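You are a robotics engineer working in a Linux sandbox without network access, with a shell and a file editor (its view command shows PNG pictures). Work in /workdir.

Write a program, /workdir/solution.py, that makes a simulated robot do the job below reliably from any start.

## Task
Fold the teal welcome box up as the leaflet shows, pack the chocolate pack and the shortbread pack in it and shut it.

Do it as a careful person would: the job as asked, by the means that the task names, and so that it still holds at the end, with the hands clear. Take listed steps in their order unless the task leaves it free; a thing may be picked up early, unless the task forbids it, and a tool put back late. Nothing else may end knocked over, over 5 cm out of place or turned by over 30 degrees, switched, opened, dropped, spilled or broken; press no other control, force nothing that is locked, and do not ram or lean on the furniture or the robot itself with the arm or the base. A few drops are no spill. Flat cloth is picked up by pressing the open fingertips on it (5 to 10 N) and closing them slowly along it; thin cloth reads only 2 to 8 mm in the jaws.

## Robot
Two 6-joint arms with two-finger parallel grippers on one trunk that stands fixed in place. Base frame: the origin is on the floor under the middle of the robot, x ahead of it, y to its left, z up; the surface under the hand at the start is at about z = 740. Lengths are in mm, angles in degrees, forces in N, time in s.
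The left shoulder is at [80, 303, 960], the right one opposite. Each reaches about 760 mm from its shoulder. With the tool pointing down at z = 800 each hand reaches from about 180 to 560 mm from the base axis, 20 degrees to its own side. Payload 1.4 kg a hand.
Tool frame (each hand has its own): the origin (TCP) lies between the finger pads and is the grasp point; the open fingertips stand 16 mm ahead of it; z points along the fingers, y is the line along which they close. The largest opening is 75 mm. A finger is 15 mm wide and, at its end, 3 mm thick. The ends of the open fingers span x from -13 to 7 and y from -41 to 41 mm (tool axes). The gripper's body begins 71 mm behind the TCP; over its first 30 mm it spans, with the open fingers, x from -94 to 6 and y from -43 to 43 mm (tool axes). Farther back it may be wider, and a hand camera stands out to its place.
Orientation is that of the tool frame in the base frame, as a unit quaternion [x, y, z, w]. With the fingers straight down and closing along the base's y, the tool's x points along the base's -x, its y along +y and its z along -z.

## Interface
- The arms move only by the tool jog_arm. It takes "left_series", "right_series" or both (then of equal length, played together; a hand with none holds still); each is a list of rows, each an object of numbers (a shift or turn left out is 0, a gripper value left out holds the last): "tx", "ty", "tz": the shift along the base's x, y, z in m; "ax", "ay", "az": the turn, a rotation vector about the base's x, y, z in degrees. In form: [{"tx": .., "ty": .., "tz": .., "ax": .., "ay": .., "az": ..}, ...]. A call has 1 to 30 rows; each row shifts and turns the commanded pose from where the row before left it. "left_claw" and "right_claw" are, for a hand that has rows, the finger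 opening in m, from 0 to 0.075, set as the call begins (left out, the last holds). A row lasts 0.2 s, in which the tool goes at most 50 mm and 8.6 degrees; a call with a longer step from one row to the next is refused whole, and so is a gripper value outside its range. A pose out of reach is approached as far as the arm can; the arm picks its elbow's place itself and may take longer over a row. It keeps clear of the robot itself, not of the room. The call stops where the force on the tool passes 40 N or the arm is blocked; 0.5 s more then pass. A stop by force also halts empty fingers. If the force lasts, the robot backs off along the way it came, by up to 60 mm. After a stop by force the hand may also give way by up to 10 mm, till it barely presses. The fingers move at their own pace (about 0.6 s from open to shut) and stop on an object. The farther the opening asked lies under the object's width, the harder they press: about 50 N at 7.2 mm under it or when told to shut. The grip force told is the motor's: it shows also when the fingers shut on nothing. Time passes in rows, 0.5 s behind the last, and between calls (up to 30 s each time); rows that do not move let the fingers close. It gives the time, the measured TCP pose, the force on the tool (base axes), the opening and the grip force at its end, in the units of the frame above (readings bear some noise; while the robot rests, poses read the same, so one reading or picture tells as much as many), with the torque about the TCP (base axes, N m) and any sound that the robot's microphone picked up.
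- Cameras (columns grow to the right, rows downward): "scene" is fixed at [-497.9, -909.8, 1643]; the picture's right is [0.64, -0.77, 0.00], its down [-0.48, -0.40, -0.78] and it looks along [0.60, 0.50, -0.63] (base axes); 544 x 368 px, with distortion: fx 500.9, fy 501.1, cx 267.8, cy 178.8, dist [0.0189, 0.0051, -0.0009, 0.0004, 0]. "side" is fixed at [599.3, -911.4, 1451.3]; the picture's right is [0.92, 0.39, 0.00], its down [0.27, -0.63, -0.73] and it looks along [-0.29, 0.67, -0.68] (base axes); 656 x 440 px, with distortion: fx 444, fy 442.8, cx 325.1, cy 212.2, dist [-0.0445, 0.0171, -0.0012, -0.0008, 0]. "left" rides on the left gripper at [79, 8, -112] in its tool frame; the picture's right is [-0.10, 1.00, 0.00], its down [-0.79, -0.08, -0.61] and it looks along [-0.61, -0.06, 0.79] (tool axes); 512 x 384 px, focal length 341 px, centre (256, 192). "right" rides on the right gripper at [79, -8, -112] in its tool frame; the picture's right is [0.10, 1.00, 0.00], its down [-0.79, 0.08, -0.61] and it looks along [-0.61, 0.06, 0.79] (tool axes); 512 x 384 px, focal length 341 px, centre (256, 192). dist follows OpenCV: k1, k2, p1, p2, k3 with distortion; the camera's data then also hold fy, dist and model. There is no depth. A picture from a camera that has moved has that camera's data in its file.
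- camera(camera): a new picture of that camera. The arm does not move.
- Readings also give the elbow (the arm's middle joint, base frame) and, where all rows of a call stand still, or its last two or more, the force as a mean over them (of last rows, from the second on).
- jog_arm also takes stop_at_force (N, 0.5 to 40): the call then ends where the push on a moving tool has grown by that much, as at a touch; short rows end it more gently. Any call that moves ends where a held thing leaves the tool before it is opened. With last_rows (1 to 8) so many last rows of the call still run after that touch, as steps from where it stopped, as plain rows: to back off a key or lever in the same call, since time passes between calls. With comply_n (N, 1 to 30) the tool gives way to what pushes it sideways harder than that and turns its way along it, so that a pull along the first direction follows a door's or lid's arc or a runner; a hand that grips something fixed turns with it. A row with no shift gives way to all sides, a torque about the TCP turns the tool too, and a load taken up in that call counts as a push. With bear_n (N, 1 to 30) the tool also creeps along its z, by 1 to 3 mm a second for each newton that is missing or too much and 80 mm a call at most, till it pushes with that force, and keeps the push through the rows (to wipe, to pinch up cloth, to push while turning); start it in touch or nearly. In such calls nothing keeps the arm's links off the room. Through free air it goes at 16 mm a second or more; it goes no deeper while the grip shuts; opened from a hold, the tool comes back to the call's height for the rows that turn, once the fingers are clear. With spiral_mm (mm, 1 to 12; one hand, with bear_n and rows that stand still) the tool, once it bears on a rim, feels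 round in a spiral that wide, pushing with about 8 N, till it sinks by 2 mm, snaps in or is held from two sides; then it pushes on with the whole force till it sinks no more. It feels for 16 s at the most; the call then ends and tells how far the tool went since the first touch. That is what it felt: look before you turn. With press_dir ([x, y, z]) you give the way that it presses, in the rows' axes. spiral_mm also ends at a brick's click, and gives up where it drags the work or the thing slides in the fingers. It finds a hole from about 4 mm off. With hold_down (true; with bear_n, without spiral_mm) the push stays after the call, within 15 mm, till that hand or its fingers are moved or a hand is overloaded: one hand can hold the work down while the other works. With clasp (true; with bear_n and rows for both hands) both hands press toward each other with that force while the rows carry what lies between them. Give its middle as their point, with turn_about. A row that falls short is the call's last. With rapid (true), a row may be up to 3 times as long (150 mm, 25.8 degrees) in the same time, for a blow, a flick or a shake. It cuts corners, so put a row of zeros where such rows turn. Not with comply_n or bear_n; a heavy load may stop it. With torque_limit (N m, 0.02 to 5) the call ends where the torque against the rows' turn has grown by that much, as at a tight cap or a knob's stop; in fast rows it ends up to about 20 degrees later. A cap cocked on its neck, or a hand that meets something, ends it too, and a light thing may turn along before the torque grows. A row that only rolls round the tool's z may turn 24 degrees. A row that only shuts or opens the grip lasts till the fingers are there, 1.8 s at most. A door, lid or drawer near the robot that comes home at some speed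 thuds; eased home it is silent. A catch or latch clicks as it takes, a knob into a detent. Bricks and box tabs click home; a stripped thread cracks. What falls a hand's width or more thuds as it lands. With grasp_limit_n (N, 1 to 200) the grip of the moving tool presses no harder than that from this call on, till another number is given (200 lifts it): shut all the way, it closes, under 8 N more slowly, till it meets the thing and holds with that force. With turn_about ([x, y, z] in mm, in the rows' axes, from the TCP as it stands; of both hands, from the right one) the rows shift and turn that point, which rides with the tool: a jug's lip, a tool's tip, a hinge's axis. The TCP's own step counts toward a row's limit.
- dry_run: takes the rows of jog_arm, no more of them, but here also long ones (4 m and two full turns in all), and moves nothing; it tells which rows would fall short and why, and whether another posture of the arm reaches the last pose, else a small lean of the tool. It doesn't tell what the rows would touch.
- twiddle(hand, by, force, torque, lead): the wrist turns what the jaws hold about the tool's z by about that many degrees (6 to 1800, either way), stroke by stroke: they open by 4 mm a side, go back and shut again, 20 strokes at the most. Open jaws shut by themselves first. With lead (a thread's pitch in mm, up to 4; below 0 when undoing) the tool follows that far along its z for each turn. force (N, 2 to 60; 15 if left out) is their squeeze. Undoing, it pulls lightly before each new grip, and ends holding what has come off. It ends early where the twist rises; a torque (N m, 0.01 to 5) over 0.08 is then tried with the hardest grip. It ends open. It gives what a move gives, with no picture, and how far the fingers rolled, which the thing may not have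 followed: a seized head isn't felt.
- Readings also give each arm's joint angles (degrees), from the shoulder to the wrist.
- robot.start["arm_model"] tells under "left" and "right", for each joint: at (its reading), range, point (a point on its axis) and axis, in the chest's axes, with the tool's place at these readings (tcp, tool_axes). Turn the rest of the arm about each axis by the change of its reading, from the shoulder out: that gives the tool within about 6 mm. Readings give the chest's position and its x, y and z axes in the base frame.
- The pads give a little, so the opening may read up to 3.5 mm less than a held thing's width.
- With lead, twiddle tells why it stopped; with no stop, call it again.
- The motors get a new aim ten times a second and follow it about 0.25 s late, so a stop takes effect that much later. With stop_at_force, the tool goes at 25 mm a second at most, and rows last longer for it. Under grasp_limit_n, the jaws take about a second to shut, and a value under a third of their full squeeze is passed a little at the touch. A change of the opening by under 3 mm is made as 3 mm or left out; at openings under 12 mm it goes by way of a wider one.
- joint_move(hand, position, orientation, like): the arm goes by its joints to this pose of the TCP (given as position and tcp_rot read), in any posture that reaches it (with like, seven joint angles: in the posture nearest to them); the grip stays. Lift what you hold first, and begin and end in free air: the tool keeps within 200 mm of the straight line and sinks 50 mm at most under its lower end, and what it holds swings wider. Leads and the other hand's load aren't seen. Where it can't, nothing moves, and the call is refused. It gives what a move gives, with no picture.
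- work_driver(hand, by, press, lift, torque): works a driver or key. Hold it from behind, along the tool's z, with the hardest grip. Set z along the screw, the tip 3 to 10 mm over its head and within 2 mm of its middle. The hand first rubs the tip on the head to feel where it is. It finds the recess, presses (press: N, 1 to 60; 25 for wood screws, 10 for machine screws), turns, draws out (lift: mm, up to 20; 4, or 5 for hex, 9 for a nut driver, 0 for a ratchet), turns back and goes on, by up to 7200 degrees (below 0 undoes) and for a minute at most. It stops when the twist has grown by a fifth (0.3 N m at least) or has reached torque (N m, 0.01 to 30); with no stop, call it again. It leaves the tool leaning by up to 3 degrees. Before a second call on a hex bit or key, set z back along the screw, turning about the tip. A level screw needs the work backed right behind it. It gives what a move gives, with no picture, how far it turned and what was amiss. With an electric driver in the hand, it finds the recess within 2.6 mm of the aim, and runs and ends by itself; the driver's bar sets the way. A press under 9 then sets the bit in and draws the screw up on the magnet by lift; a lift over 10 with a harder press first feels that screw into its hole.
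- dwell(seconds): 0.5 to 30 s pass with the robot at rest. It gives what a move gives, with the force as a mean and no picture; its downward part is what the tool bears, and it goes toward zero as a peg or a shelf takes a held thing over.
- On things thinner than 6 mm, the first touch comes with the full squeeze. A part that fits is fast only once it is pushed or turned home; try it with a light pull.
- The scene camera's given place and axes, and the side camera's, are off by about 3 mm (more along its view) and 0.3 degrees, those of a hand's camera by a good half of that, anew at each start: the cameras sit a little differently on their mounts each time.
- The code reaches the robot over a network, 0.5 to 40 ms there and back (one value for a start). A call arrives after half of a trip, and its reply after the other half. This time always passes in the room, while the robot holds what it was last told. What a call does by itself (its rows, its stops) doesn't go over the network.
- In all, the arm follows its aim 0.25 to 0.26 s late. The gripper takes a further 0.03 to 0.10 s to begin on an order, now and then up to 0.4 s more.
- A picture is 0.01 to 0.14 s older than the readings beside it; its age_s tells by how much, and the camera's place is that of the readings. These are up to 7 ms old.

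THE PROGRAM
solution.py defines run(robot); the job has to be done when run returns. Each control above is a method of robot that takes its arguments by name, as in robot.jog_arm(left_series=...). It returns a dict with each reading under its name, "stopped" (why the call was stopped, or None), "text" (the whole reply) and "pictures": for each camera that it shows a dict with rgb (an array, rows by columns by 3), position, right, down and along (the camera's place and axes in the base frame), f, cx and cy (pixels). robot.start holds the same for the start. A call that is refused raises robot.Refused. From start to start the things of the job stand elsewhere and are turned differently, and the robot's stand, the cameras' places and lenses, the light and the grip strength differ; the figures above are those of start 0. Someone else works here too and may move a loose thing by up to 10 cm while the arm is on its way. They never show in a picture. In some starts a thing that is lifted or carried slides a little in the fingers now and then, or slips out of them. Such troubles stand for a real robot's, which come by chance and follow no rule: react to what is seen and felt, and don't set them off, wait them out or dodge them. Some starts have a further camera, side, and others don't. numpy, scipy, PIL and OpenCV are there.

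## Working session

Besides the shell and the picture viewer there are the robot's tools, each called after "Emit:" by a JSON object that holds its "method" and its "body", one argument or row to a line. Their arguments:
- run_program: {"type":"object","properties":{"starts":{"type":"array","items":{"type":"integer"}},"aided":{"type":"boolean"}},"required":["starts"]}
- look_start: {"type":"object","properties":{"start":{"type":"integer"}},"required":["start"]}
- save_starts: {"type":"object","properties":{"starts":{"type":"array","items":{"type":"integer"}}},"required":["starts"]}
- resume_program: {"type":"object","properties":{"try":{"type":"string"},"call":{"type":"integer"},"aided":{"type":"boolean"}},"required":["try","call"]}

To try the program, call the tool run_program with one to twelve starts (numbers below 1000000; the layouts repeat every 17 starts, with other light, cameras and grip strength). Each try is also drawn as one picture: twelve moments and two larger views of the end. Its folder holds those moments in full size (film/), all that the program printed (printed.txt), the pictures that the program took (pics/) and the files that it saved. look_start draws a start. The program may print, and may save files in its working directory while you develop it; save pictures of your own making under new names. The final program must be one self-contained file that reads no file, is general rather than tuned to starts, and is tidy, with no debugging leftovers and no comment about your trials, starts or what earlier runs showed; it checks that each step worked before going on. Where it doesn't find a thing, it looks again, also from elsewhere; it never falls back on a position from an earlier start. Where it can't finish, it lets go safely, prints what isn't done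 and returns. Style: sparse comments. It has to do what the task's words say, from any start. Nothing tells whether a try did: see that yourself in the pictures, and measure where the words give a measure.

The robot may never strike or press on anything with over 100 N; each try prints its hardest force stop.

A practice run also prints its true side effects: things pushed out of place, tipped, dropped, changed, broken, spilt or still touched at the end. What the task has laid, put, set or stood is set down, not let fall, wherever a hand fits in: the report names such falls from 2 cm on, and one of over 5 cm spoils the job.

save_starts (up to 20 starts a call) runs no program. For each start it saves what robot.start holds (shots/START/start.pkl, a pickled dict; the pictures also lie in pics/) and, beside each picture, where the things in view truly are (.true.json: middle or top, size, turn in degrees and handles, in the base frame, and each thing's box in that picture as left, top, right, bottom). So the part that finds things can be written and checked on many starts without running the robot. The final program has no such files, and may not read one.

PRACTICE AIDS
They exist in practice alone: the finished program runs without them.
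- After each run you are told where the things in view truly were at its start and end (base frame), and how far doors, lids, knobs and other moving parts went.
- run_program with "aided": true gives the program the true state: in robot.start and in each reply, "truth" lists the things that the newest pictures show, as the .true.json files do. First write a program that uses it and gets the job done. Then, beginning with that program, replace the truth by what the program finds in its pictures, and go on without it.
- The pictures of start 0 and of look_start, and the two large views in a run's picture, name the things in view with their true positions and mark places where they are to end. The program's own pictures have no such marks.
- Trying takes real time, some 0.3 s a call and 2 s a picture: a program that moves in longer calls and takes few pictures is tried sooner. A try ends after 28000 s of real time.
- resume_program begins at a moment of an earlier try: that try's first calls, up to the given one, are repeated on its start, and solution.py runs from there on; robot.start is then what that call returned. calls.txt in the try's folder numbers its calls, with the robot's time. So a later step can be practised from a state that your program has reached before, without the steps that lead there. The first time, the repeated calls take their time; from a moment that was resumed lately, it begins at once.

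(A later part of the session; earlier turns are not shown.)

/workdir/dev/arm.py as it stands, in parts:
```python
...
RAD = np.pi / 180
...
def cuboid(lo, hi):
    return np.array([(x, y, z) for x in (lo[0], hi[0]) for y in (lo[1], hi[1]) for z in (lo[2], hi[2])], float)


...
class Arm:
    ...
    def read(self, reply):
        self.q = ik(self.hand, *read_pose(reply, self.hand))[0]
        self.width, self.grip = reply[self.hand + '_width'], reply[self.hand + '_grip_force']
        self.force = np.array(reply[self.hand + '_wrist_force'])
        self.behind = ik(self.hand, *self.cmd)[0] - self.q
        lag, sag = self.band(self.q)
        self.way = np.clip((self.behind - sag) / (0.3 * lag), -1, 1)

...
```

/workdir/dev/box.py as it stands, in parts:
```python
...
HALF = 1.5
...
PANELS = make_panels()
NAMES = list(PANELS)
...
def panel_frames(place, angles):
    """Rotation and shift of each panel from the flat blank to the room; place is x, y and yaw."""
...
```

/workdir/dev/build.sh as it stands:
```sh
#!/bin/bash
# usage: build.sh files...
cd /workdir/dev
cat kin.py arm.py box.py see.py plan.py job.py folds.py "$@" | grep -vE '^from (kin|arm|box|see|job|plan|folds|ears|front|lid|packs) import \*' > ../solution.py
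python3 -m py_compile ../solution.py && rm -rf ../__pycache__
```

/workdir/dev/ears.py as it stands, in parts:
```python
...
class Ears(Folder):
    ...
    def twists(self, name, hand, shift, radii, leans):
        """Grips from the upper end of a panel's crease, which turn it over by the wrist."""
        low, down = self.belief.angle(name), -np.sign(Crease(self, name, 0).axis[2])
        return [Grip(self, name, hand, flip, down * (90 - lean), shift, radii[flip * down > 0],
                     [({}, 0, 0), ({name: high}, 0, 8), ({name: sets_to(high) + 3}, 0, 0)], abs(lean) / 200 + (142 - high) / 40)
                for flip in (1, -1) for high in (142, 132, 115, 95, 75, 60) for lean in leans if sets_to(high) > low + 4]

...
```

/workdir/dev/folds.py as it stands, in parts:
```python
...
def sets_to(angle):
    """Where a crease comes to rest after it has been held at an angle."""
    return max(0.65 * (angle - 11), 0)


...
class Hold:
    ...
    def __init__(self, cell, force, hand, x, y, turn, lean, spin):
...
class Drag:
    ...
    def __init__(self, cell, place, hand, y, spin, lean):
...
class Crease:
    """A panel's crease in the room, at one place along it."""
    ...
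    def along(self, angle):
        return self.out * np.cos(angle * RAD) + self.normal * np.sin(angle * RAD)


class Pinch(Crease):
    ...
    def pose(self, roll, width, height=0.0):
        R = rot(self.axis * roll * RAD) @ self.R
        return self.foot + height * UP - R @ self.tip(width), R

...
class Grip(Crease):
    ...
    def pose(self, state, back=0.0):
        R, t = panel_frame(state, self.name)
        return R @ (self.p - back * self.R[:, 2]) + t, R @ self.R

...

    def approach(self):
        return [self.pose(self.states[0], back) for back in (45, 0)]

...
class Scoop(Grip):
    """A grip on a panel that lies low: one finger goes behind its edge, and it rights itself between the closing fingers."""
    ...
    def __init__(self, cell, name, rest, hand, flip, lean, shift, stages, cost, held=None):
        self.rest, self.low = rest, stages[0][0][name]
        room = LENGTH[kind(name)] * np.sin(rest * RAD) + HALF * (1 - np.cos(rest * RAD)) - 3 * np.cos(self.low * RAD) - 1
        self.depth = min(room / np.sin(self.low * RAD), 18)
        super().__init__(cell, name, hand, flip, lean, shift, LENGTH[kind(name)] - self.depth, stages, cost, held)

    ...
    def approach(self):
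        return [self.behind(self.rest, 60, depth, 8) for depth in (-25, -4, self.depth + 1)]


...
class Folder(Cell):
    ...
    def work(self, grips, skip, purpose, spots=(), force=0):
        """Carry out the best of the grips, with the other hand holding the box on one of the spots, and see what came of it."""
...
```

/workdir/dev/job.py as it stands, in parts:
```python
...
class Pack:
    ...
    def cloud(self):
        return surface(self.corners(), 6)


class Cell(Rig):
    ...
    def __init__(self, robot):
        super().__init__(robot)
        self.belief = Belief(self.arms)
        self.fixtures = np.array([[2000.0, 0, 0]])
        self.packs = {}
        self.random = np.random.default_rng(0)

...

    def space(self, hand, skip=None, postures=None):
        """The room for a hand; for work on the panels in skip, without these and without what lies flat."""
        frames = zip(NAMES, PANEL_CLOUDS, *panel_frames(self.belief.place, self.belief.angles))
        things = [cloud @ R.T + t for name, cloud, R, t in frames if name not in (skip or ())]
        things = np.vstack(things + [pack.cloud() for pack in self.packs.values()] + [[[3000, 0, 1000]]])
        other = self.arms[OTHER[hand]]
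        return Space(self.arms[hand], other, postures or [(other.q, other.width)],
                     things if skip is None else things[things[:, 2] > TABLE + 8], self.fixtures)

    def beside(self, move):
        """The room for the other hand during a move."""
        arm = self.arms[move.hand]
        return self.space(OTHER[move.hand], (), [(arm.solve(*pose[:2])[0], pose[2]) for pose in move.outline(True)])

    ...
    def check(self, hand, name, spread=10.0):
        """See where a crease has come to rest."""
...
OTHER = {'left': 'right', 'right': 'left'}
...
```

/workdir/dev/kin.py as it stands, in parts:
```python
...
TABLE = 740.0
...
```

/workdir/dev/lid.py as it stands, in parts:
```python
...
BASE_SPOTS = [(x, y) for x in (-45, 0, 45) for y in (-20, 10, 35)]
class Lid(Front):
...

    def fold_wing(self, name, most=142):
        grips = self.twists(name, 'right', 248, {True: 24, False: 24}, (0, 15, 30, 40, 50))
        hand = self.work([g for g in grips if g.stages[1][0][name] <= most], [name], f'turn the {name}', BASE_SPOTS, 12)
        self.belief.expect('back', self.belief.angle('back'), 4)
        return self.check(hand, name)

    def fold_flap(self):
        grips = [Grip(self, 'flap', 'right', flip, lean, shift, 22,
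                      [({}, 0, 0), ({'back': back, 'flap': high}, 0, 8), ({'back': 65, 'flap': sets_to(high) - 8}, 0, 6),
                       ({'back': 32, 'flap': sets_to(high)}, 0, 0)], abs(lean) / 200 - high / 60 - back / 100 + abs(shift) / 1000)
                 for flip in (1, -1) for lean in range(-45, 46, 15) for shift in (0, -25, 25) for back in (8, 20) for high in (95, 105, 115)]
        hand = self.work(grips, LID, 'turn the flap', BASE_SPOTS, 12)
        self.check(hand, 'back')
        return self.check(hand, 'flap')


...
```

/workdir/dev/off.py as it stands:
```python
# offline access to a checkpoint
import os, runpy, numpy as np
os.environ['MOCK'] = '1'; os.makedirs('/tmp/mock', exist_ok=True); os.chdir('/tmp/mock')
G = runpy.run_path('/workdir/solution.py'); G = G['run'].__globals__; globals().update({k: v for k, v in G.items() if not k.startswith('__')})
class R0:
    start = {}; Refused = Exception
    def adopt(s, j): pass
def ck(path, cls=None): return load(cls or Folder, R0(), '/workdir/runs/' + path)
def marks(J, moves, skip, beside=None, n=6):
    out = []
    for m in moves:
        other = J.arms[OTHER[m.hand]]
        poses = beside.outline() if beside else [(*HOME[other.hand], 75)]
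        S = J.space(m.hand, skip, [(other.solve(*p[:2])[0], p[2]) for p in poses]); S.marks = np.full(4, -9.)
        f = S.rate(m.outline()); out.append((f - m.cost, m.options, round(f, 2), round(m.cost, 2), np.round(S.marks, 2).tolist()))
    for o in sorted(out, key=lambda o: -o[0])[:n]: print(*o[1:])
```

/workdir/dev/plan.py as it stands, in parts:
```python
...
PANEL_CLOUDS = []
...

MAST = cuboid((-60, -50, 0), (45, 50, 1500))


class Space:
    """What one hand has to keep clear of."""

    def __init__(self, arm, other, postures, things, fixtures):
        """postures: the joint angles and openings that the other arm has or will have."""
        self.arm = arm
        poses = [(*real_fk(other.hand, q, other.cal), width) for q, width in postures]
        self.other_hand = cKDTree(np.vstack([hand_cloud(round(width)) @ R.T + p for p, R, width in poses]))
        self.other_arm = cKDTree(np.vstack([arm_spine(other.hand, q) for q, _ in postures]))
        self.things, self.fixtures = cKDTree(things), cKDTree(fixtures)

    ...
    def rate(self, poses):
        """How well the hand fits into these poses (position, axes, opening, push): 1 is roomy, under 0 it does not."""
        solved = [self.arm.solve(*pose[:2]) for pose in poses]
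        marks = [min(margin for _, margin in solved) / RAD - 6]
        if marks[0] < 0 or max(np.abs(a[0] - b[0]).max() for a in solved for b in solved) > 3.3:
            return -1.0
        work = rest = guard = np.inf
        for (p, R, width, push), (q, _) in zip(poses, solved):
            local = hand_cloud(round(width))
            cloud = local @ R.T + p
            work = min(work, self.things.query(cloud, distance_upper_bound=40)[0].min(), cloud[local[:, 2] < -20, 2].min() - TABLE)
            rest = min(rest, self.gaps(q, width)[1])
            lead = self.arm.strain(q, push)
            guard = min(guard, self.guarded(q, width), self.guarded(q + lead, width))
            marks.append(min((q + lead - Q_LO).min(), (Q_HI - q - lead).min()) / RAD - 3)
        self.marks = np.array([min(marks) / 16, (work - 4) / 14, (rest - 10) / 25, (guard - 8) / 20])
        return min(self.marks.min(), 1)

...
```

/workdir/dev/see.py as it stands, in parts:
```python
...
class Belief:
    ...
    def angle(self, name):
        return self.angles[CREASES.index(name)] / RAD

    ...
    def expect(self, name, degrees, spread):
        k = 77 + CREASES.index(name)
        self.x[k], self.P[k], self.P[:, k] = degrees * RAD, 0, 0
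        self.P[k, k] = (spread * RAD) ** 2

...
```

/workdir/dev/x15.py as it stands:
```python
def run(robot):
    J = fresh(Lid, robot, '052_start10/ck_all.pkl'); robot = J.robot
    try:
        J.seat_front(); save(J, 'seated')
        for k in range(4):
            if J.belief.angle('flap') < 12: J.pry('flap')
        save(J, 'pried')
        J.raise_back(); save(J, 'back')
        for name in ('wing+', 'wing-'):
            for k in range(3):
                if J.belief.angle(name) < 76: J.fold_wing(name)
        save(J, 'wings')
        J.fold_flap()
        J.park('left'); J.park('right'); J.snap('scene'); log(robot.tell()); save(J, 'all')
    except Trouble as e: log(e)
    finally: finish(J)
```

```bash
cd /workdir/dev; cat > /tmp/o.py <<'E'
exec(open('/workdir/dev/off.py').read())
J=ck('052_start10/ck_all.pkl',Lid)
for back in (30,45):
  J.belief.expect('back',back,1); J.belief.expect('flap',6,1)
  for name in ('wing+','wing-'):
    for low,high in ((0,142),(0,115),(0,95),(55,142),(55,132)):
        J.belief.expect(name,low,1)
        g=[x for x in J.twists(name,'right',248,{True:24,False:24},(0,15,30,40,50,60)) if x.stages[1][0][name]==high]
        print(back,name,low,high); marks(J,g,[name],n=2)
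    J.belief.expect(name,0,1)
E
python3 /tmp/o.py
```

```text
30 wing+ 0 142
('right', 1, np.float64(90.0), 248, {'wing+': 142}) -0.19 0.0 [0.22, -0.19, 0.75, 0.29]
('right', -1, np.float64(90.0), 248, {'wing+': 142}) -1.0 0.0 [-9.0, -9.0, -9.0, -9.0]
30 wing+ 0 115
('right', 1, np.float64(90.0), 248, {'wing+': 115}) -0.2 0.68 [1.14, -0.2, 0.75, 0.29]
('right', -1, np.float64(90.0), 248, {'wing+': 115}) -1.0 0.68 [-9.0, -9.0, -9.0, -9.0]
30 wing+ 0 95
('right', 1, np.float64(90.0), 248, {'wing+': 95}) -0.23 1.18 [1.14, -0.23, 0.75, 0.29]
('right', -1, np.float64(90.0), 248, {'wing+': 95}) -1.0 1.18 [-9.0, -9.0, -9.0, -9.0]
30 wing+ 55 142
('right', -1, np.float64(50.0), 248, {'wing+': 142}) 0.08 0.2 [0.08, 0.23, 1.09, 0.71]
('right', 1, np.float64(90.0), 248, {'wing+': 142}) -0.19 0.0 [0.22, -0.19, 2.4, 2.65]
30 wing+ 55 132
('right', -1, np.float64(50.0), 248, {'wing+': 132}) 0.53 0.45 [0.53, 0.77, 1.09, 0.71]
('right', -1, np.float64(60.0), 248, {'wing+': 132}) 0.37 0.4 [0.37, 0.59, 1.28, 0.95]
30 wing- 0 142
('right', 1, np.float64(-90.0), 248, {'wing-': 142}) -1.0 0.0 [-9.0, -9.0, -9.0, -9.0]
('right', -1, np.float64(-90.0), 248, {'wing-': 142}) -1.0 0.0 [-9.0, -9.0, -9.0, -9.0]
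30 wing- 0 115
('right', 1, np.float64(-90.0), 248, {'wing-': 115}) -1.0 0.68 [-9.0, -9.0, -9.0, -9.0]
('right', -1, np.float64(-90.0), 248, {'wing-': 115}) -1.0 0.68 [-9.0, -9.0, -9.0, -9.0]
30 wing- 0 95
('right', 1, np.float64(-90.0), 248, {'wing-': 95}) -1.0 1.18 [-9.0, -9.0, -9.0, -9.0]
('right', -1, np.float64(-90.0), 248, {'wing-': 95}) -1.0 1.18 [-9.0, -9.0, -9.0, -9.0]
30 wing- 55 142
('right', -1, np.float64(-90.0), 248, {'wing-': 142}) -0.19 0.0 [0.41, -0.19, 1.44, 10.19]
('right', 1, np.float64(-90.0), 248, {'wing-': 142}) -1.0 0.0 [-9.0, -9.0, -9.0, -9.0]
30 wing- 55 132
('right', -1, np.float64(-90.0), 248, {'wing-': 132}) -0.26 0.25 [0.42, -0.26, 1.47, 11.06]
('right', 1, np.float64(-90.0), 248, {'wing-': 132}) -1.0 0.25 [-9.0, -9.0, -9.0, -9.0]
45 wing+ 0 142
('right', 1, np.float64(90.0), 248, {'wing+': 142}) -1.0 0.0 [-9.0, -9.0, -9.0, -9.0]
('right', -1, np.float64(90.0), 248, {'wing+': 142}) -1.0 0.0 [-9.0, -9.0, -9.0, -9.0]
45 wing+ 0 115
('right', 1, np.float64(90.0), 248, {'wing+': 115}) -0.2 0.68 [0.38, -0.2, 1.37, 1.06]
('right', 1, np.float64(75.0), 248, {'wing+': 115}) -0.61 0.75 [0.04, -0.26, 0.01, -0.61]
45 wing+ 0 95
('right', 1, np.float64(90.0), 248, {'wing+': 95}) -0.23 1.18 [1.56, -0.23, 1.37, 1.06]
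('right', 1, np.float64(75.0), 248, {'wing+': 95}) -0.61 1.25 [1.04, -0.21, 0.01, -0.61]
45 wing+ 55 142
('right', -1, np.float64(75.0), 248, {'wing+': 142}) -0.21 0.07 [0.55, -0.21, 2.3, 2.23]
('right', -1, np.float64(60.0), 248, {'wing+': 142}) -0.16 0.15 [0.43, -0.16, 1.69, 1.47]
45 wing+ 55 132
('right', -1, np.float64(60.0), 248, {'wing+': 132}) 0.59 0.4 [0.71, 0.59, 1.69, 1.47]
('right', -1, np.float64(50.0), 248, {'wing+': 132}) 0.19 0.45 [0.19, 0.77, 1.35, 1.03]
45 wing- 0 142
('right', 1, np.float64(-90.0), 248, {'wing-': 142}) -1.0 0.0 [-9.0, -9.0, -9.0, -9.0]
('right', -1, np.float64(-90.0), 248, {'wing-': 142}) -1.0 0.0 [-9.0, -9.0, -9.0, -9.0]
45 wing- 0 115
('right', 1, np.float64(-90.0), 248, {'wing-': 115}) -1.0 0.68 [-9.0, -9.0, -9.0, -9.0]
('right', -1, np.float64(-90.0), 248, {'wing-': 115}) -1.0 0.68 [-9.0, -9.0, -9.0, -9.0]
45 wing- 0 95
('right', 1, np.float64(-90.0), 248, {'wing-': 95}) -1.0 1.18 [-9.0, -9.0, -9.0, -9.0]
('right', -1, np.float64(-90.0), 248, {'wing-': 95}) -1.0 1.18 [-9.0, -9.0, -9.0, -9.0]
45 wing- 55 142
('right', 1, np.float64(-90.0), 248, {'wing-': 142}) -1.0 0.0 [-9.0, -9.0, -9.0, -9.0]
('right', -1, np.float64(-90.0), 248, {'wing-': 142}) -1.0 0.0 [-9.0, -9.0, -9.0, -9.0]
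45 wing- 55 132
('right', 1, np.float64(-90.0), 248, {'wing-': 132}) -1.0 0.25 [-9.0, -9.0, -9.0, -9.0]
('right', -1, np.float64(-90.0), 248, {'wing-': 132}) -1.0 0.25 [-9.0, -9.0, -9.0, -9.0]
```

```bash
cd /workdir/dev; python3 - <<'E'
s=open('folds.py').read()
a=s.index("        self.rest, self.low = rest, stages[0][0][name]"); b=s.index("    def approach(self):\n        return [self.behind")
s=s[:a]+'''        Crease.__init__(self, cell, name, shift)
        self.rest, self.low = rest, stages[0][0][name]
        room = self.edge(rest)[2] - TABLE - 3 * self.along(self.low + 90)[2] - 1
        self.depth = min(room / self.along(self.low)[2], 0.36 * self.length, 18)
        super().__init__(cell, name, hand, flip, lean, shift, self.length - self.depth, stages, cost, held)

    def edge(self, angle):
        return self.origin + self.along(angle) * self.length - self.along(angle + 90) * HALF

    def behind(self, angle, width, depth, gap=0.0):
        R = self.pose(self.states[0])[1]
        return self.edge(angle) - depth * self.along(self.low) + (width / 2 - gap) * self.along(self.low + 90) - R @ self.tip, R

'''+s[b:]
open('folds.py','w').write(s)
s=open('lid.py').read()
a=s.index("    def fold_wing"); b=s.index("    def fold_flap")
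s=s[:a]+'''    def wing_grips(self, name):
        rest, now = self.belief.angle(name), self.belief.angle('back')
        return [Scoop(self, name, rest, 'right', flip, lean, 222,
                      [({name: low}, 0, 0), ({name: high, 'back': back}, 0, 9), ({name: sets_to(high) + 4, 'back': min(back + 5, now)}, 0, 0)],
                      abs(lean) / 200 + (low - high) / 60 - back / 200)
                for flip in (1, -1) for low in (65, 72, 80) for high in (110, 120, 130, 140) for lean in range(-60, 61, 15) for back in {now, min(now, 12)}]

    def fold_wing(self, name):
        hand = self.work(self.wing_grips(name), [name], f'turn the {name}', BASE_SPOTS, 12)
        self.check(hand, 'back')
        return self.check(hand, name)

'''+s[b:]
open('lid.py','w').write(s)
E
./build.sh ears.py front.py lid.py harness.py xb.py x15.py
cat > /tmp/o.py <<'E'
exec(open('/workdir/dev/off.py').read())
J=ck('052_start10/ck_all.pkl',Lid)
for place in ((405,3,180),(370,3,180),(400,3,200),(400,3,160)):
 J.belief.place[:]=place[0],place[1],place[2]*RAD
 for back in (20,38):
  J.belief.expect('back',back,1); J.belief.expect('flap',6,1)
  for name in ('wing+','wing-'):
        print(place,back,name,end=': '); marks(J,J.wing_grips(name),[name],n=1)
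E
python3 /tmp/o.py | sed 's/np.float64//g'
```

```text
(405, 3, 180) 20 wing+: ('right', 1, 30, 222, {'wing+': 130, 'back': (20.0)}) 0.15 -1.03 [0.32, 0.15, 1.17, 0.81]
(405, 3, 180) 20 wing-: ('right', -1, -15, 222, {'wing-': 140, 'back': (20.0)}) -0.14 -1.03 [0.14, -0.14, 0.8, 6.04]
(405, 3, 180) 38 wing+: ('right', -1, 60, 222, {'wing+': 140, 'back': (38.0)}) 0.13 -1.14 [0.72, 0.13, 1.26, 0.92]
(405, 3, 180) 38 wing-: ('right', -1, -60, 222, {'wing-': 140, 'back': (38.0)}) -0.23 -1.02 [0.35, -0.23, 1.84, 8.72]
(370, 3, 180) 20 wing+: ('right', 1, 30, 222, {'wing+': 140, 'back': (20.0)}) -0.2 -1.08 [0.18, -0.2, 0.44, -0.1]
(370, 3, 180) 20 wing-: ('right', 1, -60, 222, {'wing-': 140, 'back': (20.0)}) 0.04 -1.05 [0.04, 0.13, 0.91, 5.34]
(370, 3, 180) 38 wing+: ('right', -1, 60, 222, {'wing+': 140, 'back': (38.0)}) -0.12 -1.02 [1.0, -0.12, 0.65, 0.16]
(370, 3, 180) 38 wing-: ('right', -1, -60, 222, {'wing-': 140, 'back': (38.0)}) -0.23 -1.14 [0.06, -0.23, 2.4, 7.11]
(400, 3, 200) 20 wing+: ('right', 1, 0, 222, {'wing+': 110, 'back': (20.0)}) 0.13 -0.85 [0.6, 0.13, 2.4, 3.32]
(400, 3, 200) 20 wing-: ('right', 1, 0, 222, {'wing-': 140, 'back': (20.0)}) -1.0 -1.35 [-9.0, -9.0, -9.0, -9.0]
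(400, 3, 200) 38 wing+: ('right', 1, 15, 222, {'wing+': 110, 'back': (38.0)}) 0.15 -0.86 [0.15, 0.15, 2.4, 2.79]
(400, 3, 200) 38 wing-: ('right', 1, 0, 222, {'wing-': 140, 'back': (38.0)}) -1.0 -1.44 [-9.0, -9.0, -9.0, -9.0]
(400, 3, 160) 20 wing+: ('right', 1, 0, 222, {'wing+': 140, 'back': (20.0)}) -1.0 -1.35 [-9.0, -9.0, -9.0, -9.0]
(400, 3, 160) 20 wing-: ('right', 1, -30, 222, {'wing-': 140, 'back': (20.0)}) 0.18 -1.2 [0.32, 0.18, 2.1, 2.25]
(400, 3, 160) 38 wing+: ('right', -1, 15, 222, {'wing+': 140, 'back': 12}) -0.24 -0.99 [0.61, -0.24, 0.37, -0.18]
(400, 3, 160) 38 wing-: ('right', 1, -45, 222, {'wing-': 140, 'back': (38.0)}) 0.06 -1.21 [0.06, 0.17, 2.4, 4.39]
```

```bash
cd /workdir/dev; python3 - <<'E'
s=open('job.py').read()
a=s.index("    def space(self"); b=s.index("    def beside")
s=s[:a]+'''    def space(self, hand, skip=None, postures=None):
        """The room for a hand. Work on the panels in skip leaves these out, and lets the fingertips brush what they hang on."""
        clouds = {name: cloud @ R.T + t for name, cloud, R, t in zip(NAMES, PANEL_CLOUDS, *panel_frames(self.belief.place, self.belief.angles))}
        brushed = clouds.pop(PANELS[skip[0]][0], NOTHING) if skip else NOTHING
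        things = np.vstack([cloud for name, cloud in clouds.items() if name not in (skip or ())] +
                           [pack.cloud() for pack in self.packs.values()] + [NOTHING])
        other = self.arms[OTHER[hand]]
        return Space(self.arms[hand], other, postures or [(other.q, other.width)],
                     things if skip is None else things[things[:, 2] > TABLE + 8], brushed, self.fixtures)

'''+s[b:]
s=s.replace("self.fixtures = np.array([[2000.0, 0, 0]])","self.fixtures = NOTHING")
open('job.py','w').write(s)
s=open('plan.py').read()
s=s.replace("MAST = cuboid((-60, -50, 0), (45, 50, 1500))","MAST = cuboid((-60, -50, 0), (45, 50, 1500))\nNOTHING = np.array([[3000, 0, 1000.0]])")
s=s.replace("def __init__(self, arm, other, postures, things, fixtures):","def __init__(self, arm, other, postures, things, brushed, fixtures):")
s=s.replace("self.things, self.fixtures = cKDTree(things), cKDTree(fixtures)","self.things, self.brushed, self.fixtures = cKDTree(things), cKDTree(brushed), cKDTree(fixtures)")
s=s.replace("""            work = min(work, self.things.query(cloud, distance_upper_bound=40)[0].min(), cloud[local[:, 2] < -20, 2].min() - TABLE)""","""            upper = cloud[local[:, 2] < -20]
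            work = min(work, self.things.query(cloud, distance_upper_bound=20)[0].min(),
                       self.brushed.query(upper, distance_upper_bound=20)[0].min(), upper[:, 2].min() - TABLE)""")
open('plan.py','w').write(s)
E
./build.sh ears.py front.py lid.py harness.py xb.py x15.py
cat > /tmp/o.py <<'E'
exec(open('/workdir/dev/off.py').read())
J=ck('052_start10/ck_all.pkl',Lid)
for place in ((405,3,180),(380,3,180),(390,50,180),(390,-40,180),(400,3,170)):
 J.belief.place[:]=place[0],place[1],place[2]*RAD
 for back in (20,38):
  J.belief.expect('back',back,1); J.belief.expect('flap',6,1)
  for name in ('wing+','wing-'):
        print(place,back,name,end=': '); marks(J,J.wing_grips(name),[name],n=1)
E
python3 /tmp/o.py | sed 's/np.float64//g'
```

```text
(405, 3, 180) 20 wing+: ('right', -1, 30, 222, {'wing+': 120, 'back': 12}) 1.0 -0.71 [1.0, 4.66, 1.38, 1.08]
(405, 3, 180) 20 wing-: ('right', 1, -45, 222, {'wing-': 140, 'back': (20.0)}) 0.67 -0.88 [0.67, 0.9, 0.84, 5.93]
(405, 3, 180) 38 wing+: ('right', -1, 60, 222, {'wing+': 130, 'back': (38.0)}) 0.92 -0.97 [1.07, 1.08, 1.26, 0.92]
(405, 3, 180) 38 wing-: ('right', 1, -60, 222, {'wing-': 130, 'back': (38.0)}) 0.31 -0.72 [0.31, 0.95, 1.79, 8.89]
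(380, 3, 180) 20 wing+: ('right', -1, 45, 222, {'wing+': 130, 'back': (20.0)}) 0.88 -0.71 [0.88, 4.82, 1.36, 1.05]
(380, 3, 180) 20 wing-: ('right', 1, -45, 222, {'wing-': 140, 'back': (20.0)}) 0.82 -0.88 [0.82, 0.9, 1.64, 4.74]
(380, 3, 180) 38 wing+: ('right', -1, 60, 222, {'wing+': 130, 'back': (38.0)}) 0.92 -0.72 [1.27, 0.92, 1.65, 1.41]
(380, 3, 180) 38 wing-: ('right', 1, -60, 222, {'wing-': 130, 'back': (38.0)}) 0.64 -0.72 [0.64, 0.95, 2.4, 7.67]
(390, 50, 180) 20 wing+: ('right', -1, 45, 222, {'wing+': 130, 'back': (20.0)}) 0.99 -0.71 [0.99, 4.82, 1.74, 1.52]
(390, 50, 180) 20 wing-: ('right', 1, -45, 222, {'wing-': 140, 'back': (20.0)}) 0.9 -0.88 [1.01, 0.9, 1.32, 5.25]
(390, 50, 180) 38 wing+: ('right', -1, 60, 222, {'wing+': 130, 'back': (38.0)}) 1 -0.86 [1.39, 1.08, 1.36, 1.06]
(390, 50, 180) 38 wing-: ('right', 1, -60, 222, {'wing-': 130, 'back': (38.0)}) 0.56 -0.72 [0.56, 0.95, 2.29, 8.17]
(390, -40, 180) 20 wing+: ('right', -1, 30, 222, {'wing+': 120, 'back': 12}) 1 -0.58 [1.05, 4.93, 1.67, 1.44]
(390, -40, 180) 20 wing-: ('right', 1, -30, 222, {'wing-': 140, 'back': (20.0)}) 0.59 -0.95 [0.59, 4.96, 1.31, 4.47]
(390, -40, 180) 38 wing+: ('right', -1, 60, 222, {'wing+': 130, 'back': (38.0)}) 0.99 -0.86 [0.99, 1.08, 1.39, 1.09]
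(390, -40, 180) 38 wing-: ('right', 1, -45, 222, {'wing-': 140, 'back': (38.0)}) 0.26 -0.97 [0.26, 0.9, 2.26, 6.12]
(400, 3, 170) 20 wing+: ('right', -1, 30, 222, {'wing+': 140, 'back': (20.0)}) 0.18 -0.95 [0.3, 4.93, 0.66, 0.18]
(400, 3, 170) 20 wing-: ('right', 1, -30, 222, {'wing-': 140, 'back': (20.0)}) 1 -0.95 [1.01, 4.96, 2.26, 3.48]
(400, 3, 170) 38 wing+: ('right', -1, 45, 222, {'wing+': 130, 'back': (38.0)}) 0.76 -0.8 [0.92, 7.85, 1.13, 0.76]
(400, 3, 170) 38 wing-: ('right', 1, -60, 222, {'wing-': 130, 'back': (38.0)}) 0.84 -0.86 [0.84, 1.08, 2.4, 7.29]
```

```bash
cd /workdir/dev; sed -i "s/if J.belief.angle(name) < 76: J.fold_wing(name)/if J.belief.angle(name) < 60: J.fold_wing(name)/" x15.py; ./build.sh ears.py front.py lid.py harness.py xb.py x15.py; python3 mock.py; grep -vE 'nip|stage|shut|press ' /tmp/mock/log.txt | cut -c1-170
```

```text
mock calls 111 sim 207 real 42
490 off tip [ -0.2 -79.  111. ] w 60.0 T 405,3 y179 
== checkpoint seated call 490 t 20.000000000000004
490 bend the flap  ('right', 1, -12, 0, 36, 8) 1 T 405,3 y179 
513  roll 36  39/9 39/9 39/9 39/9 39/9 39/9 39/9 39/9 39/9 T 405,3 y179 
== checkpoint pried call 518 t 44.79999999999999
518 pair  ('right', 1, -15, 0, {'back': 55, 'flap': 8}) 1 ('left', 0, 10, -60, 20, 180) 1.0 T 405,3 y179 
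== checkpoint back call 535 t 82.39999999999996
535 pair  ('right', -1, 60, 222, {'wing+': 130, 'back': np.float64(45.0)}) 1 ('left', 0, 10, -60, 20, 180) 1.0 T 405,3 y179 
552 pair  ('right', 1, -60, 222, {'wing-': 140, 'back': np.float64(45.0)}) 0.13 ('left', 45, -20, -60, 20, 180) 0.13 T 405,3 y179 
== checkpoint wings call 569 t 156.99999999999994
569 pair  ('right', 1, -30, 0, {'back': 20, 'flap': 115}) 1 ('left', -45, 10, -60, 40, 90) 0.82 T 405,3 y179 
T 405,3 y179 
== checkpoint all call 588 t 206.59999999999994
```

Emit:
{"method": "resume_program", "body": {
  "try": "052_start10",
  "call": 477,
  "aided": true
}}

```text
start 10: the program ran to its end; ended at 1334 s after 240 calls; force stops 0; side effects: none; picture: runs/053_start10/film.png
truly, at the start (base frame, mm): teal welcome box middle [354.0, -43.0, 741.0], turned 177.0 degrees; chocolate pack middle [479.0, 314.0, 749.0], turned 81.0 degrees; teal welcome box inside top [354.0, -45.0, 743.0], turned 177.0 degrees; shortbread pack middle [265.0, 203.0, 750.0], turned 0.0 degrees; teal welcome box right side middle [238.0, -37.0, 741.0], turned to 0.0 degrees (shut 90.0, open 0.0); teal welcome box inner wall middle [363.0, 118.0, 741.0], turned to 0.0 degrees (shut 90.0, open 0.0); teal welcome box right front ear middle [244.0, 70.0, 741.0], turned to -0.0 degrees (shut 90.0, open 0.0); teal welcome box wall top middle [362.0, 91.0, 741.0], turned to -0.0 degrees (shut 90.0, open 0.0); teal welcome box right back ear middle [232.0, -142.0, 741.0], turned to 0.0 degrees (shut 90.0, open 0.0); teal welcome box front wall middle [360.0, 63.0, 741.0], turned to -0.0 degrees (shut 90.0, open 0.0); teal welcome box back wall middle [348.0, -150.0, 741.0], turned to -0.0 degrees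 (shut 90.0, open 0.0); teal welcome box left side middle [470.0, -50.0, 741.0], turned to 0.0 degrees (shut 90.0, open 0.0); teal welcome box right lid wing middle [237.0, -248.0, 741.0], turned to 0.0 degrees (shut 90.0, open 0.0); teal welcome box left front ear middle [476.0, 57.0, 741.0], turned to -0.0 degrees (shut 90.0, open 0.0); teal welcome box left back ear middle [464.0, -155.0, 741.0], turned to 0.0 degrees (shut 90.0, open 0.0); teal welcome box lid middle [342.0, -250.0, 741.0], turned to 0.0 degrees (shut 90.0, open 0.0)
truly, at the end (base frame, mm): teal welcome box middle [397.0, 32.0, 742.0], turned 179.0 degrees; chocolate pack middle [479.0, 314.0, 749.0], turned 81.0 degrees; teal welcome box inside top [397.0, 31.0, 743.0], turned 179.0 degrees; shortbread pack middle [265.0, 203.0, 750.0], turned 0.0 degrees; teal welcome box right side middle [305.0, 34.0, 766.0], turned to 89.2 degrees (shut 90.0, open 0.0); teal welcome box wall top middle [398.0, 111.0, 791.0], turned to 90.5 degrees (shut 90.0, open 0.0); teal welcome box right front ear middle [336.0, 112.0, 766.0], turned to 89.6 degrees (shut 90.0, open 0.0); teal welcome box inner wall middle [398.0, 107.0, 766.0], turned to 88.6 degrees (shut 90.0, open 0.0); teal welcome box front wall middle [398.0, 114.0, 766.0], turned to 89.4 degrees (shut 90.0, open 0.0); teal welcome box lid middle [393.0, -175.0, 742.0], turned to -0.0 degrees (shut 90.0, open 0.0); teal welcome box right back ear middle [331.0, -48.0, 766.0], turned to 83.6 degrees (shut 90.0, open 0.0); teal welcome box left front ear middle [461.0, 110.0, 766.0], turned to 89.6 degrees (shut 90.0, open 0.0); teal welcome box left lid wing middle [499.0, -180.0, 742.0], turned to -0.1 degrees (shut 90.0, open 0.0); teal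 welcome box left back ear middle [460.0, -53.0, 766.0], turned to 78.3 degrees (shut 90.0, open 0.0); teal welcome box back wall middle [395.0, -74.0, 742.0], turned to 0.0 degrees (shut 90.0, open 0.0); teal welcome box left side middle [489.0, 31.0, 766.0], turned to 89.2 degrees (shut 90.0, open 0.0)
truly, parts that move: teal welcome box right side turns from 90 (shut) to 0 (open) degrees: 0 at the start, 0 to 91.6 on the way, 89.2 at the end; teal welcome box inner wall turns from 90 (shut) to 0 (open) degrees: 0 at the start, -0.5 to 104.6 on the way, 88.6 at the end; teal welcome box right front ear turns from 90 (shut) to 0 (open) degrees: -0 at the start, -0 to 110.6 on the way, 89.6 at the end; teal welcome box wall top turns from 90 (shut) to 0 (open) degrees: -0 at the start, -0 to 96.5 on the way, 90.5 at the end; teal welcome box right back ear turns from 90 (shut) to 0 (open) degrees: 0 at the start, 0 to 84 on the way, 83.6 at the end; teal welcome box front wall turns from 90 (shut) to 0 (open) degrees: -0 at the start, -0.1 to 92.3 on the way, 89.4 at the end; teal welcome box back wall turns from 90 (shut) to 0 (open) degrees: -0 at the start, -1.3 to 1.6 on the way, 0 at the end; teal welcome box left side turns from 90 (shut) to 0 (open) degrees: 0 at the start, 0 to 90 on the way, 89.2 at the end
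```

```bash
cd /workdir/dev; ./L 190 120 's/ T \([0-9]*,-*[0-9]*\) y/ \1 y/; s/; the commanded.*//; s/np.float64//g' | grep -vE '^look| nip'
```

```text
053_start10
479 press the front wall home  ('left', -1, 0) 1 405,3 y179 
492 press 5 tip [  3.  -77.3  50. ] w 59.8 [ 0.8 -2.3  6.4]  405,3 y179 top=80 inner=99
   ! 493 jog_arm heard: click, click
493 press 10 tip [  3.2 -77.8  48.7] w 59.8 [-0.7 -0.5 10.8] heard: click, click 404,3 y179 
494 press 15 tip [  3.7 -77.5  47.7] w 59.8 [ 2.6 -4.9 16.2] heard: click, click 404,3 y179 z742 t1 
495 press 20 tip [  5.4 -78.3  45.7] w 59.8 [ 1.2 -2.9 19.2] heard: click, click 404,3 y179 z743 t1 top=83 inner=96
496 press 24 tip [  5.8 -78.4  43.9] w 59.8 [-2.6 -0.4 22.5] heard: click, click 404,4 y179 z744 t2 top=89 inner=90
498 off tip [  1.2 -80.5 112.3] w 60.1 404,6 y179 top=91
== checkpoint seated call 498 t 948.6
498 bend the flap  ('right', 1, -12, 0, 36, 8) 1 404,6 y179 
521  roll 18  40/4 40/3 40/4 40/3 39/0 398,16 y-180 
   seen flap -2 true 0 in 2 ck 527
527 bend the flap  ('right', 1, -12, 0, 36, 8) 1 400,22 y-180 
544  roll 4  46/2 45/0 400,23 y-180 
   seen flap -4 true 1 in 2 ck 550
550 bend the flap  ('right', 1, -12, 0, 36, 8) 1 401,30 y-180 
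567  roll -1  46/1 401,31 y-180 flap=3
   seen flap -2 true 1 in 2 ck 573
573 bend the flap  ('right', 1, -12, 0, 36, 8) 1 401,32 y-180 
596  roll 22  45/10 44/8 44/6 44/5 43/4 42/0 400,31 y180 flap=5
   seen flap 4 true 5 in 2 ck 602
== checkpoint pried call 602 t 1084.2
602 pair  ('right', 1, -15, 0, {'back': 55, 'flap': 8}) 1 ('left', 0, 10, -60, 20, 180) 1.0 400,32 y180 
611 shut tip [-24.  294.5  55.4] w 0.0 400,32 y180 
   seen back -1 true 0 in 2 ck 616
== checkpoint back call 616 t 1117.4
616 pair  ('right', -1, 15, 222, {'wing+': 120, 'back': (-0.8686118389728863)}) 0.98 ('left', 45, 10, -60, 20, 180) 0.98 400,32 y-180 
625 shut tip [ 77.1 209.   61.2] w 0.0 400,32 y-180 
   seen back 0 true 0 in 2 ck 630
   seen wing+ -1 true 0 in 2 ck 632
632 pair  ('right', -1, 15, 222, {'wing+': 120, 'back': (-0.4307370092413901)}) 0.98 ('left', 45, 10, -60, 20, 180) 0.98 400,32 y-180 
641 shut tip [ 78.5 211.5  61.5] w 0.0 400,32 y-180 
   seen back -1 true 0 in 2 ck 646
   seen wing+ 0 true 0 in 4 ck 650
650 pair  ('right', -1, 15, 222, {'wing+': 120, 'back': (-0.6515087957415286)}) 1 ('left', 45, 10, -60, 20, 180) 1.0 399,32 y-180 
659 shut tip [ 79.3 216.2  61.6] w 0.0 399,32 y-180 
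   seen back -1 true 0 in 2 ck 664
   seen wing+ -1 true 0 in 2 ck 666
666 pair  ('right', -1, 0, 222, {'wing-': 140, 'back': (-0.7221500983898211)}) 0.27 ('left', 45, -20, -60, 20, 180) 0.27 399,32 y-180 
675 shut tip [-106.8  209.    60.2] w 0.0 399,32 y-180 
   ! 679 jog_arm right hand short: row 3 (row 3: joint 4 at its end (1 is at the shoulder); short by 32.0 mm and 2.0 degrees)
   seen back -1 true 0 in 5 ck 683
   seen wing- 0 true 0 in 2 ck 685
685 pair  ('right', 1, 0, 222, {'wing-': 140, 'back': (-0.5696283158380955)}) 0.3 ('left', 45, -20, -60, 20, 180) 0.3 399,33 y-180 
694 shut tip [-90.  241.6  37.3] w 0.0 398,32 y180 
   seen back -1 true 0 in 2 ck 699
   seen wing- 0 true 0 in 2 ck 701
701 pair  ('right', -1, 0, 222, {'wing-': 140, 'back': (-0.605021189721489)}) 0.36 ('left', 45, -20, -60, 20, 180) 0.36 398,32 y180 
710 shut tip [-86.6 225.7  38.5] w 0.0 397,32 y179 
   seen back -1 true 0 in 2 ck 715
   seen wing- 0 true 0 in 2 ck 717
== checkpoint wings call 717 t 1333.8
there is no room for both hands
```

```bash
cd /workdir/dev; sed -n '/== checkpoint seated/,/== checkpoint pried/p' ../runs/053_start10/log.txt | cut -c1-150
```

```text
== checkpoint seated call 498 t 948.6
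498 bend the flap  ('right', 1, -12, 0, 36, 8) 1 T 404,6 y179 
513  nip in -12.8 -0.6 out 39.7 -2.2 w 49.5 g 5.7 F 14 -2.8 T 404,6 y179 
521  roll 18  40/4 40/3 40/4 40/3 39/0 T 398,16 y-180 
look 527 right 1.0 [395.4  26.2] 180.8 err side--4 fear+-9 fear--12 | T 400,22 y-180 
   seen flap -2 true 0 in 2 ck 527
527 bend the flap  ('right', 1, -12, 0, 36, 8) 1 T 400,22 y-180 
541  nip in -12.6 -0.5 out 41.0 -2.0 w 50.6 g 8.9 F 14 -2.4 T 400,22 y-180 
544  roll 4  46/2 45/0 T 400,23 y-180 
look 550 right 0.87 [397.8  34.9] 180.2 err fear+-9 fear--12 flap-5 | T 401,30 y-180 
   seen flap -4 true 1 in 2 ck 550
550 bend the flap  ('right', 1, -12, 0, 36, 8) 1 T 401,30 y-180 
565  nip in -11.0 -0.9 out 42.6 -2.7 w 50.6 g 9.5 F 14 -3.4 T 401,29 y-180 
567  roll -1  46/1 T 401,31 y-180 flap=3
look 573 right 0.97 [397.8  35.6] 180.6 err fear+-9 fear--12 flap-4 | T 401,32 y-180 flap=1
   seen flap -2 true 1 in 2 ck 573
573 bend the flap  ('right', 1, -12, 0, 36, 8) 1 T 401,32 y-180 
588  nip in -6.7 -1.1 out 44.8 -3.0 w 48.6 g 0.0 F 16 -3.6 T 400,32 y180 
589  nip in -6.2 -1.1 out 42.6 -3.0 w 45.8 g 0.1 F 15 -3.6 T 400,31 y180 
590  nip in -5.4 -1.2 out 42.7 -2.9 w 45.1 g 12.7 F 16 -3.6 T 400,31 y180 
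596  roll 22  45/10 44/8 44/6 44/5 43/4 42/0 T 400,31 y180 flap=5
look 602 right 0.99 [396.9  35.7] 180.0 err fear+-9 fear--12 | T 400,32 y180 
   seen flap 4 true 5 in 2 ck 602
== checkpoint pried call 602 t 1084.2
```

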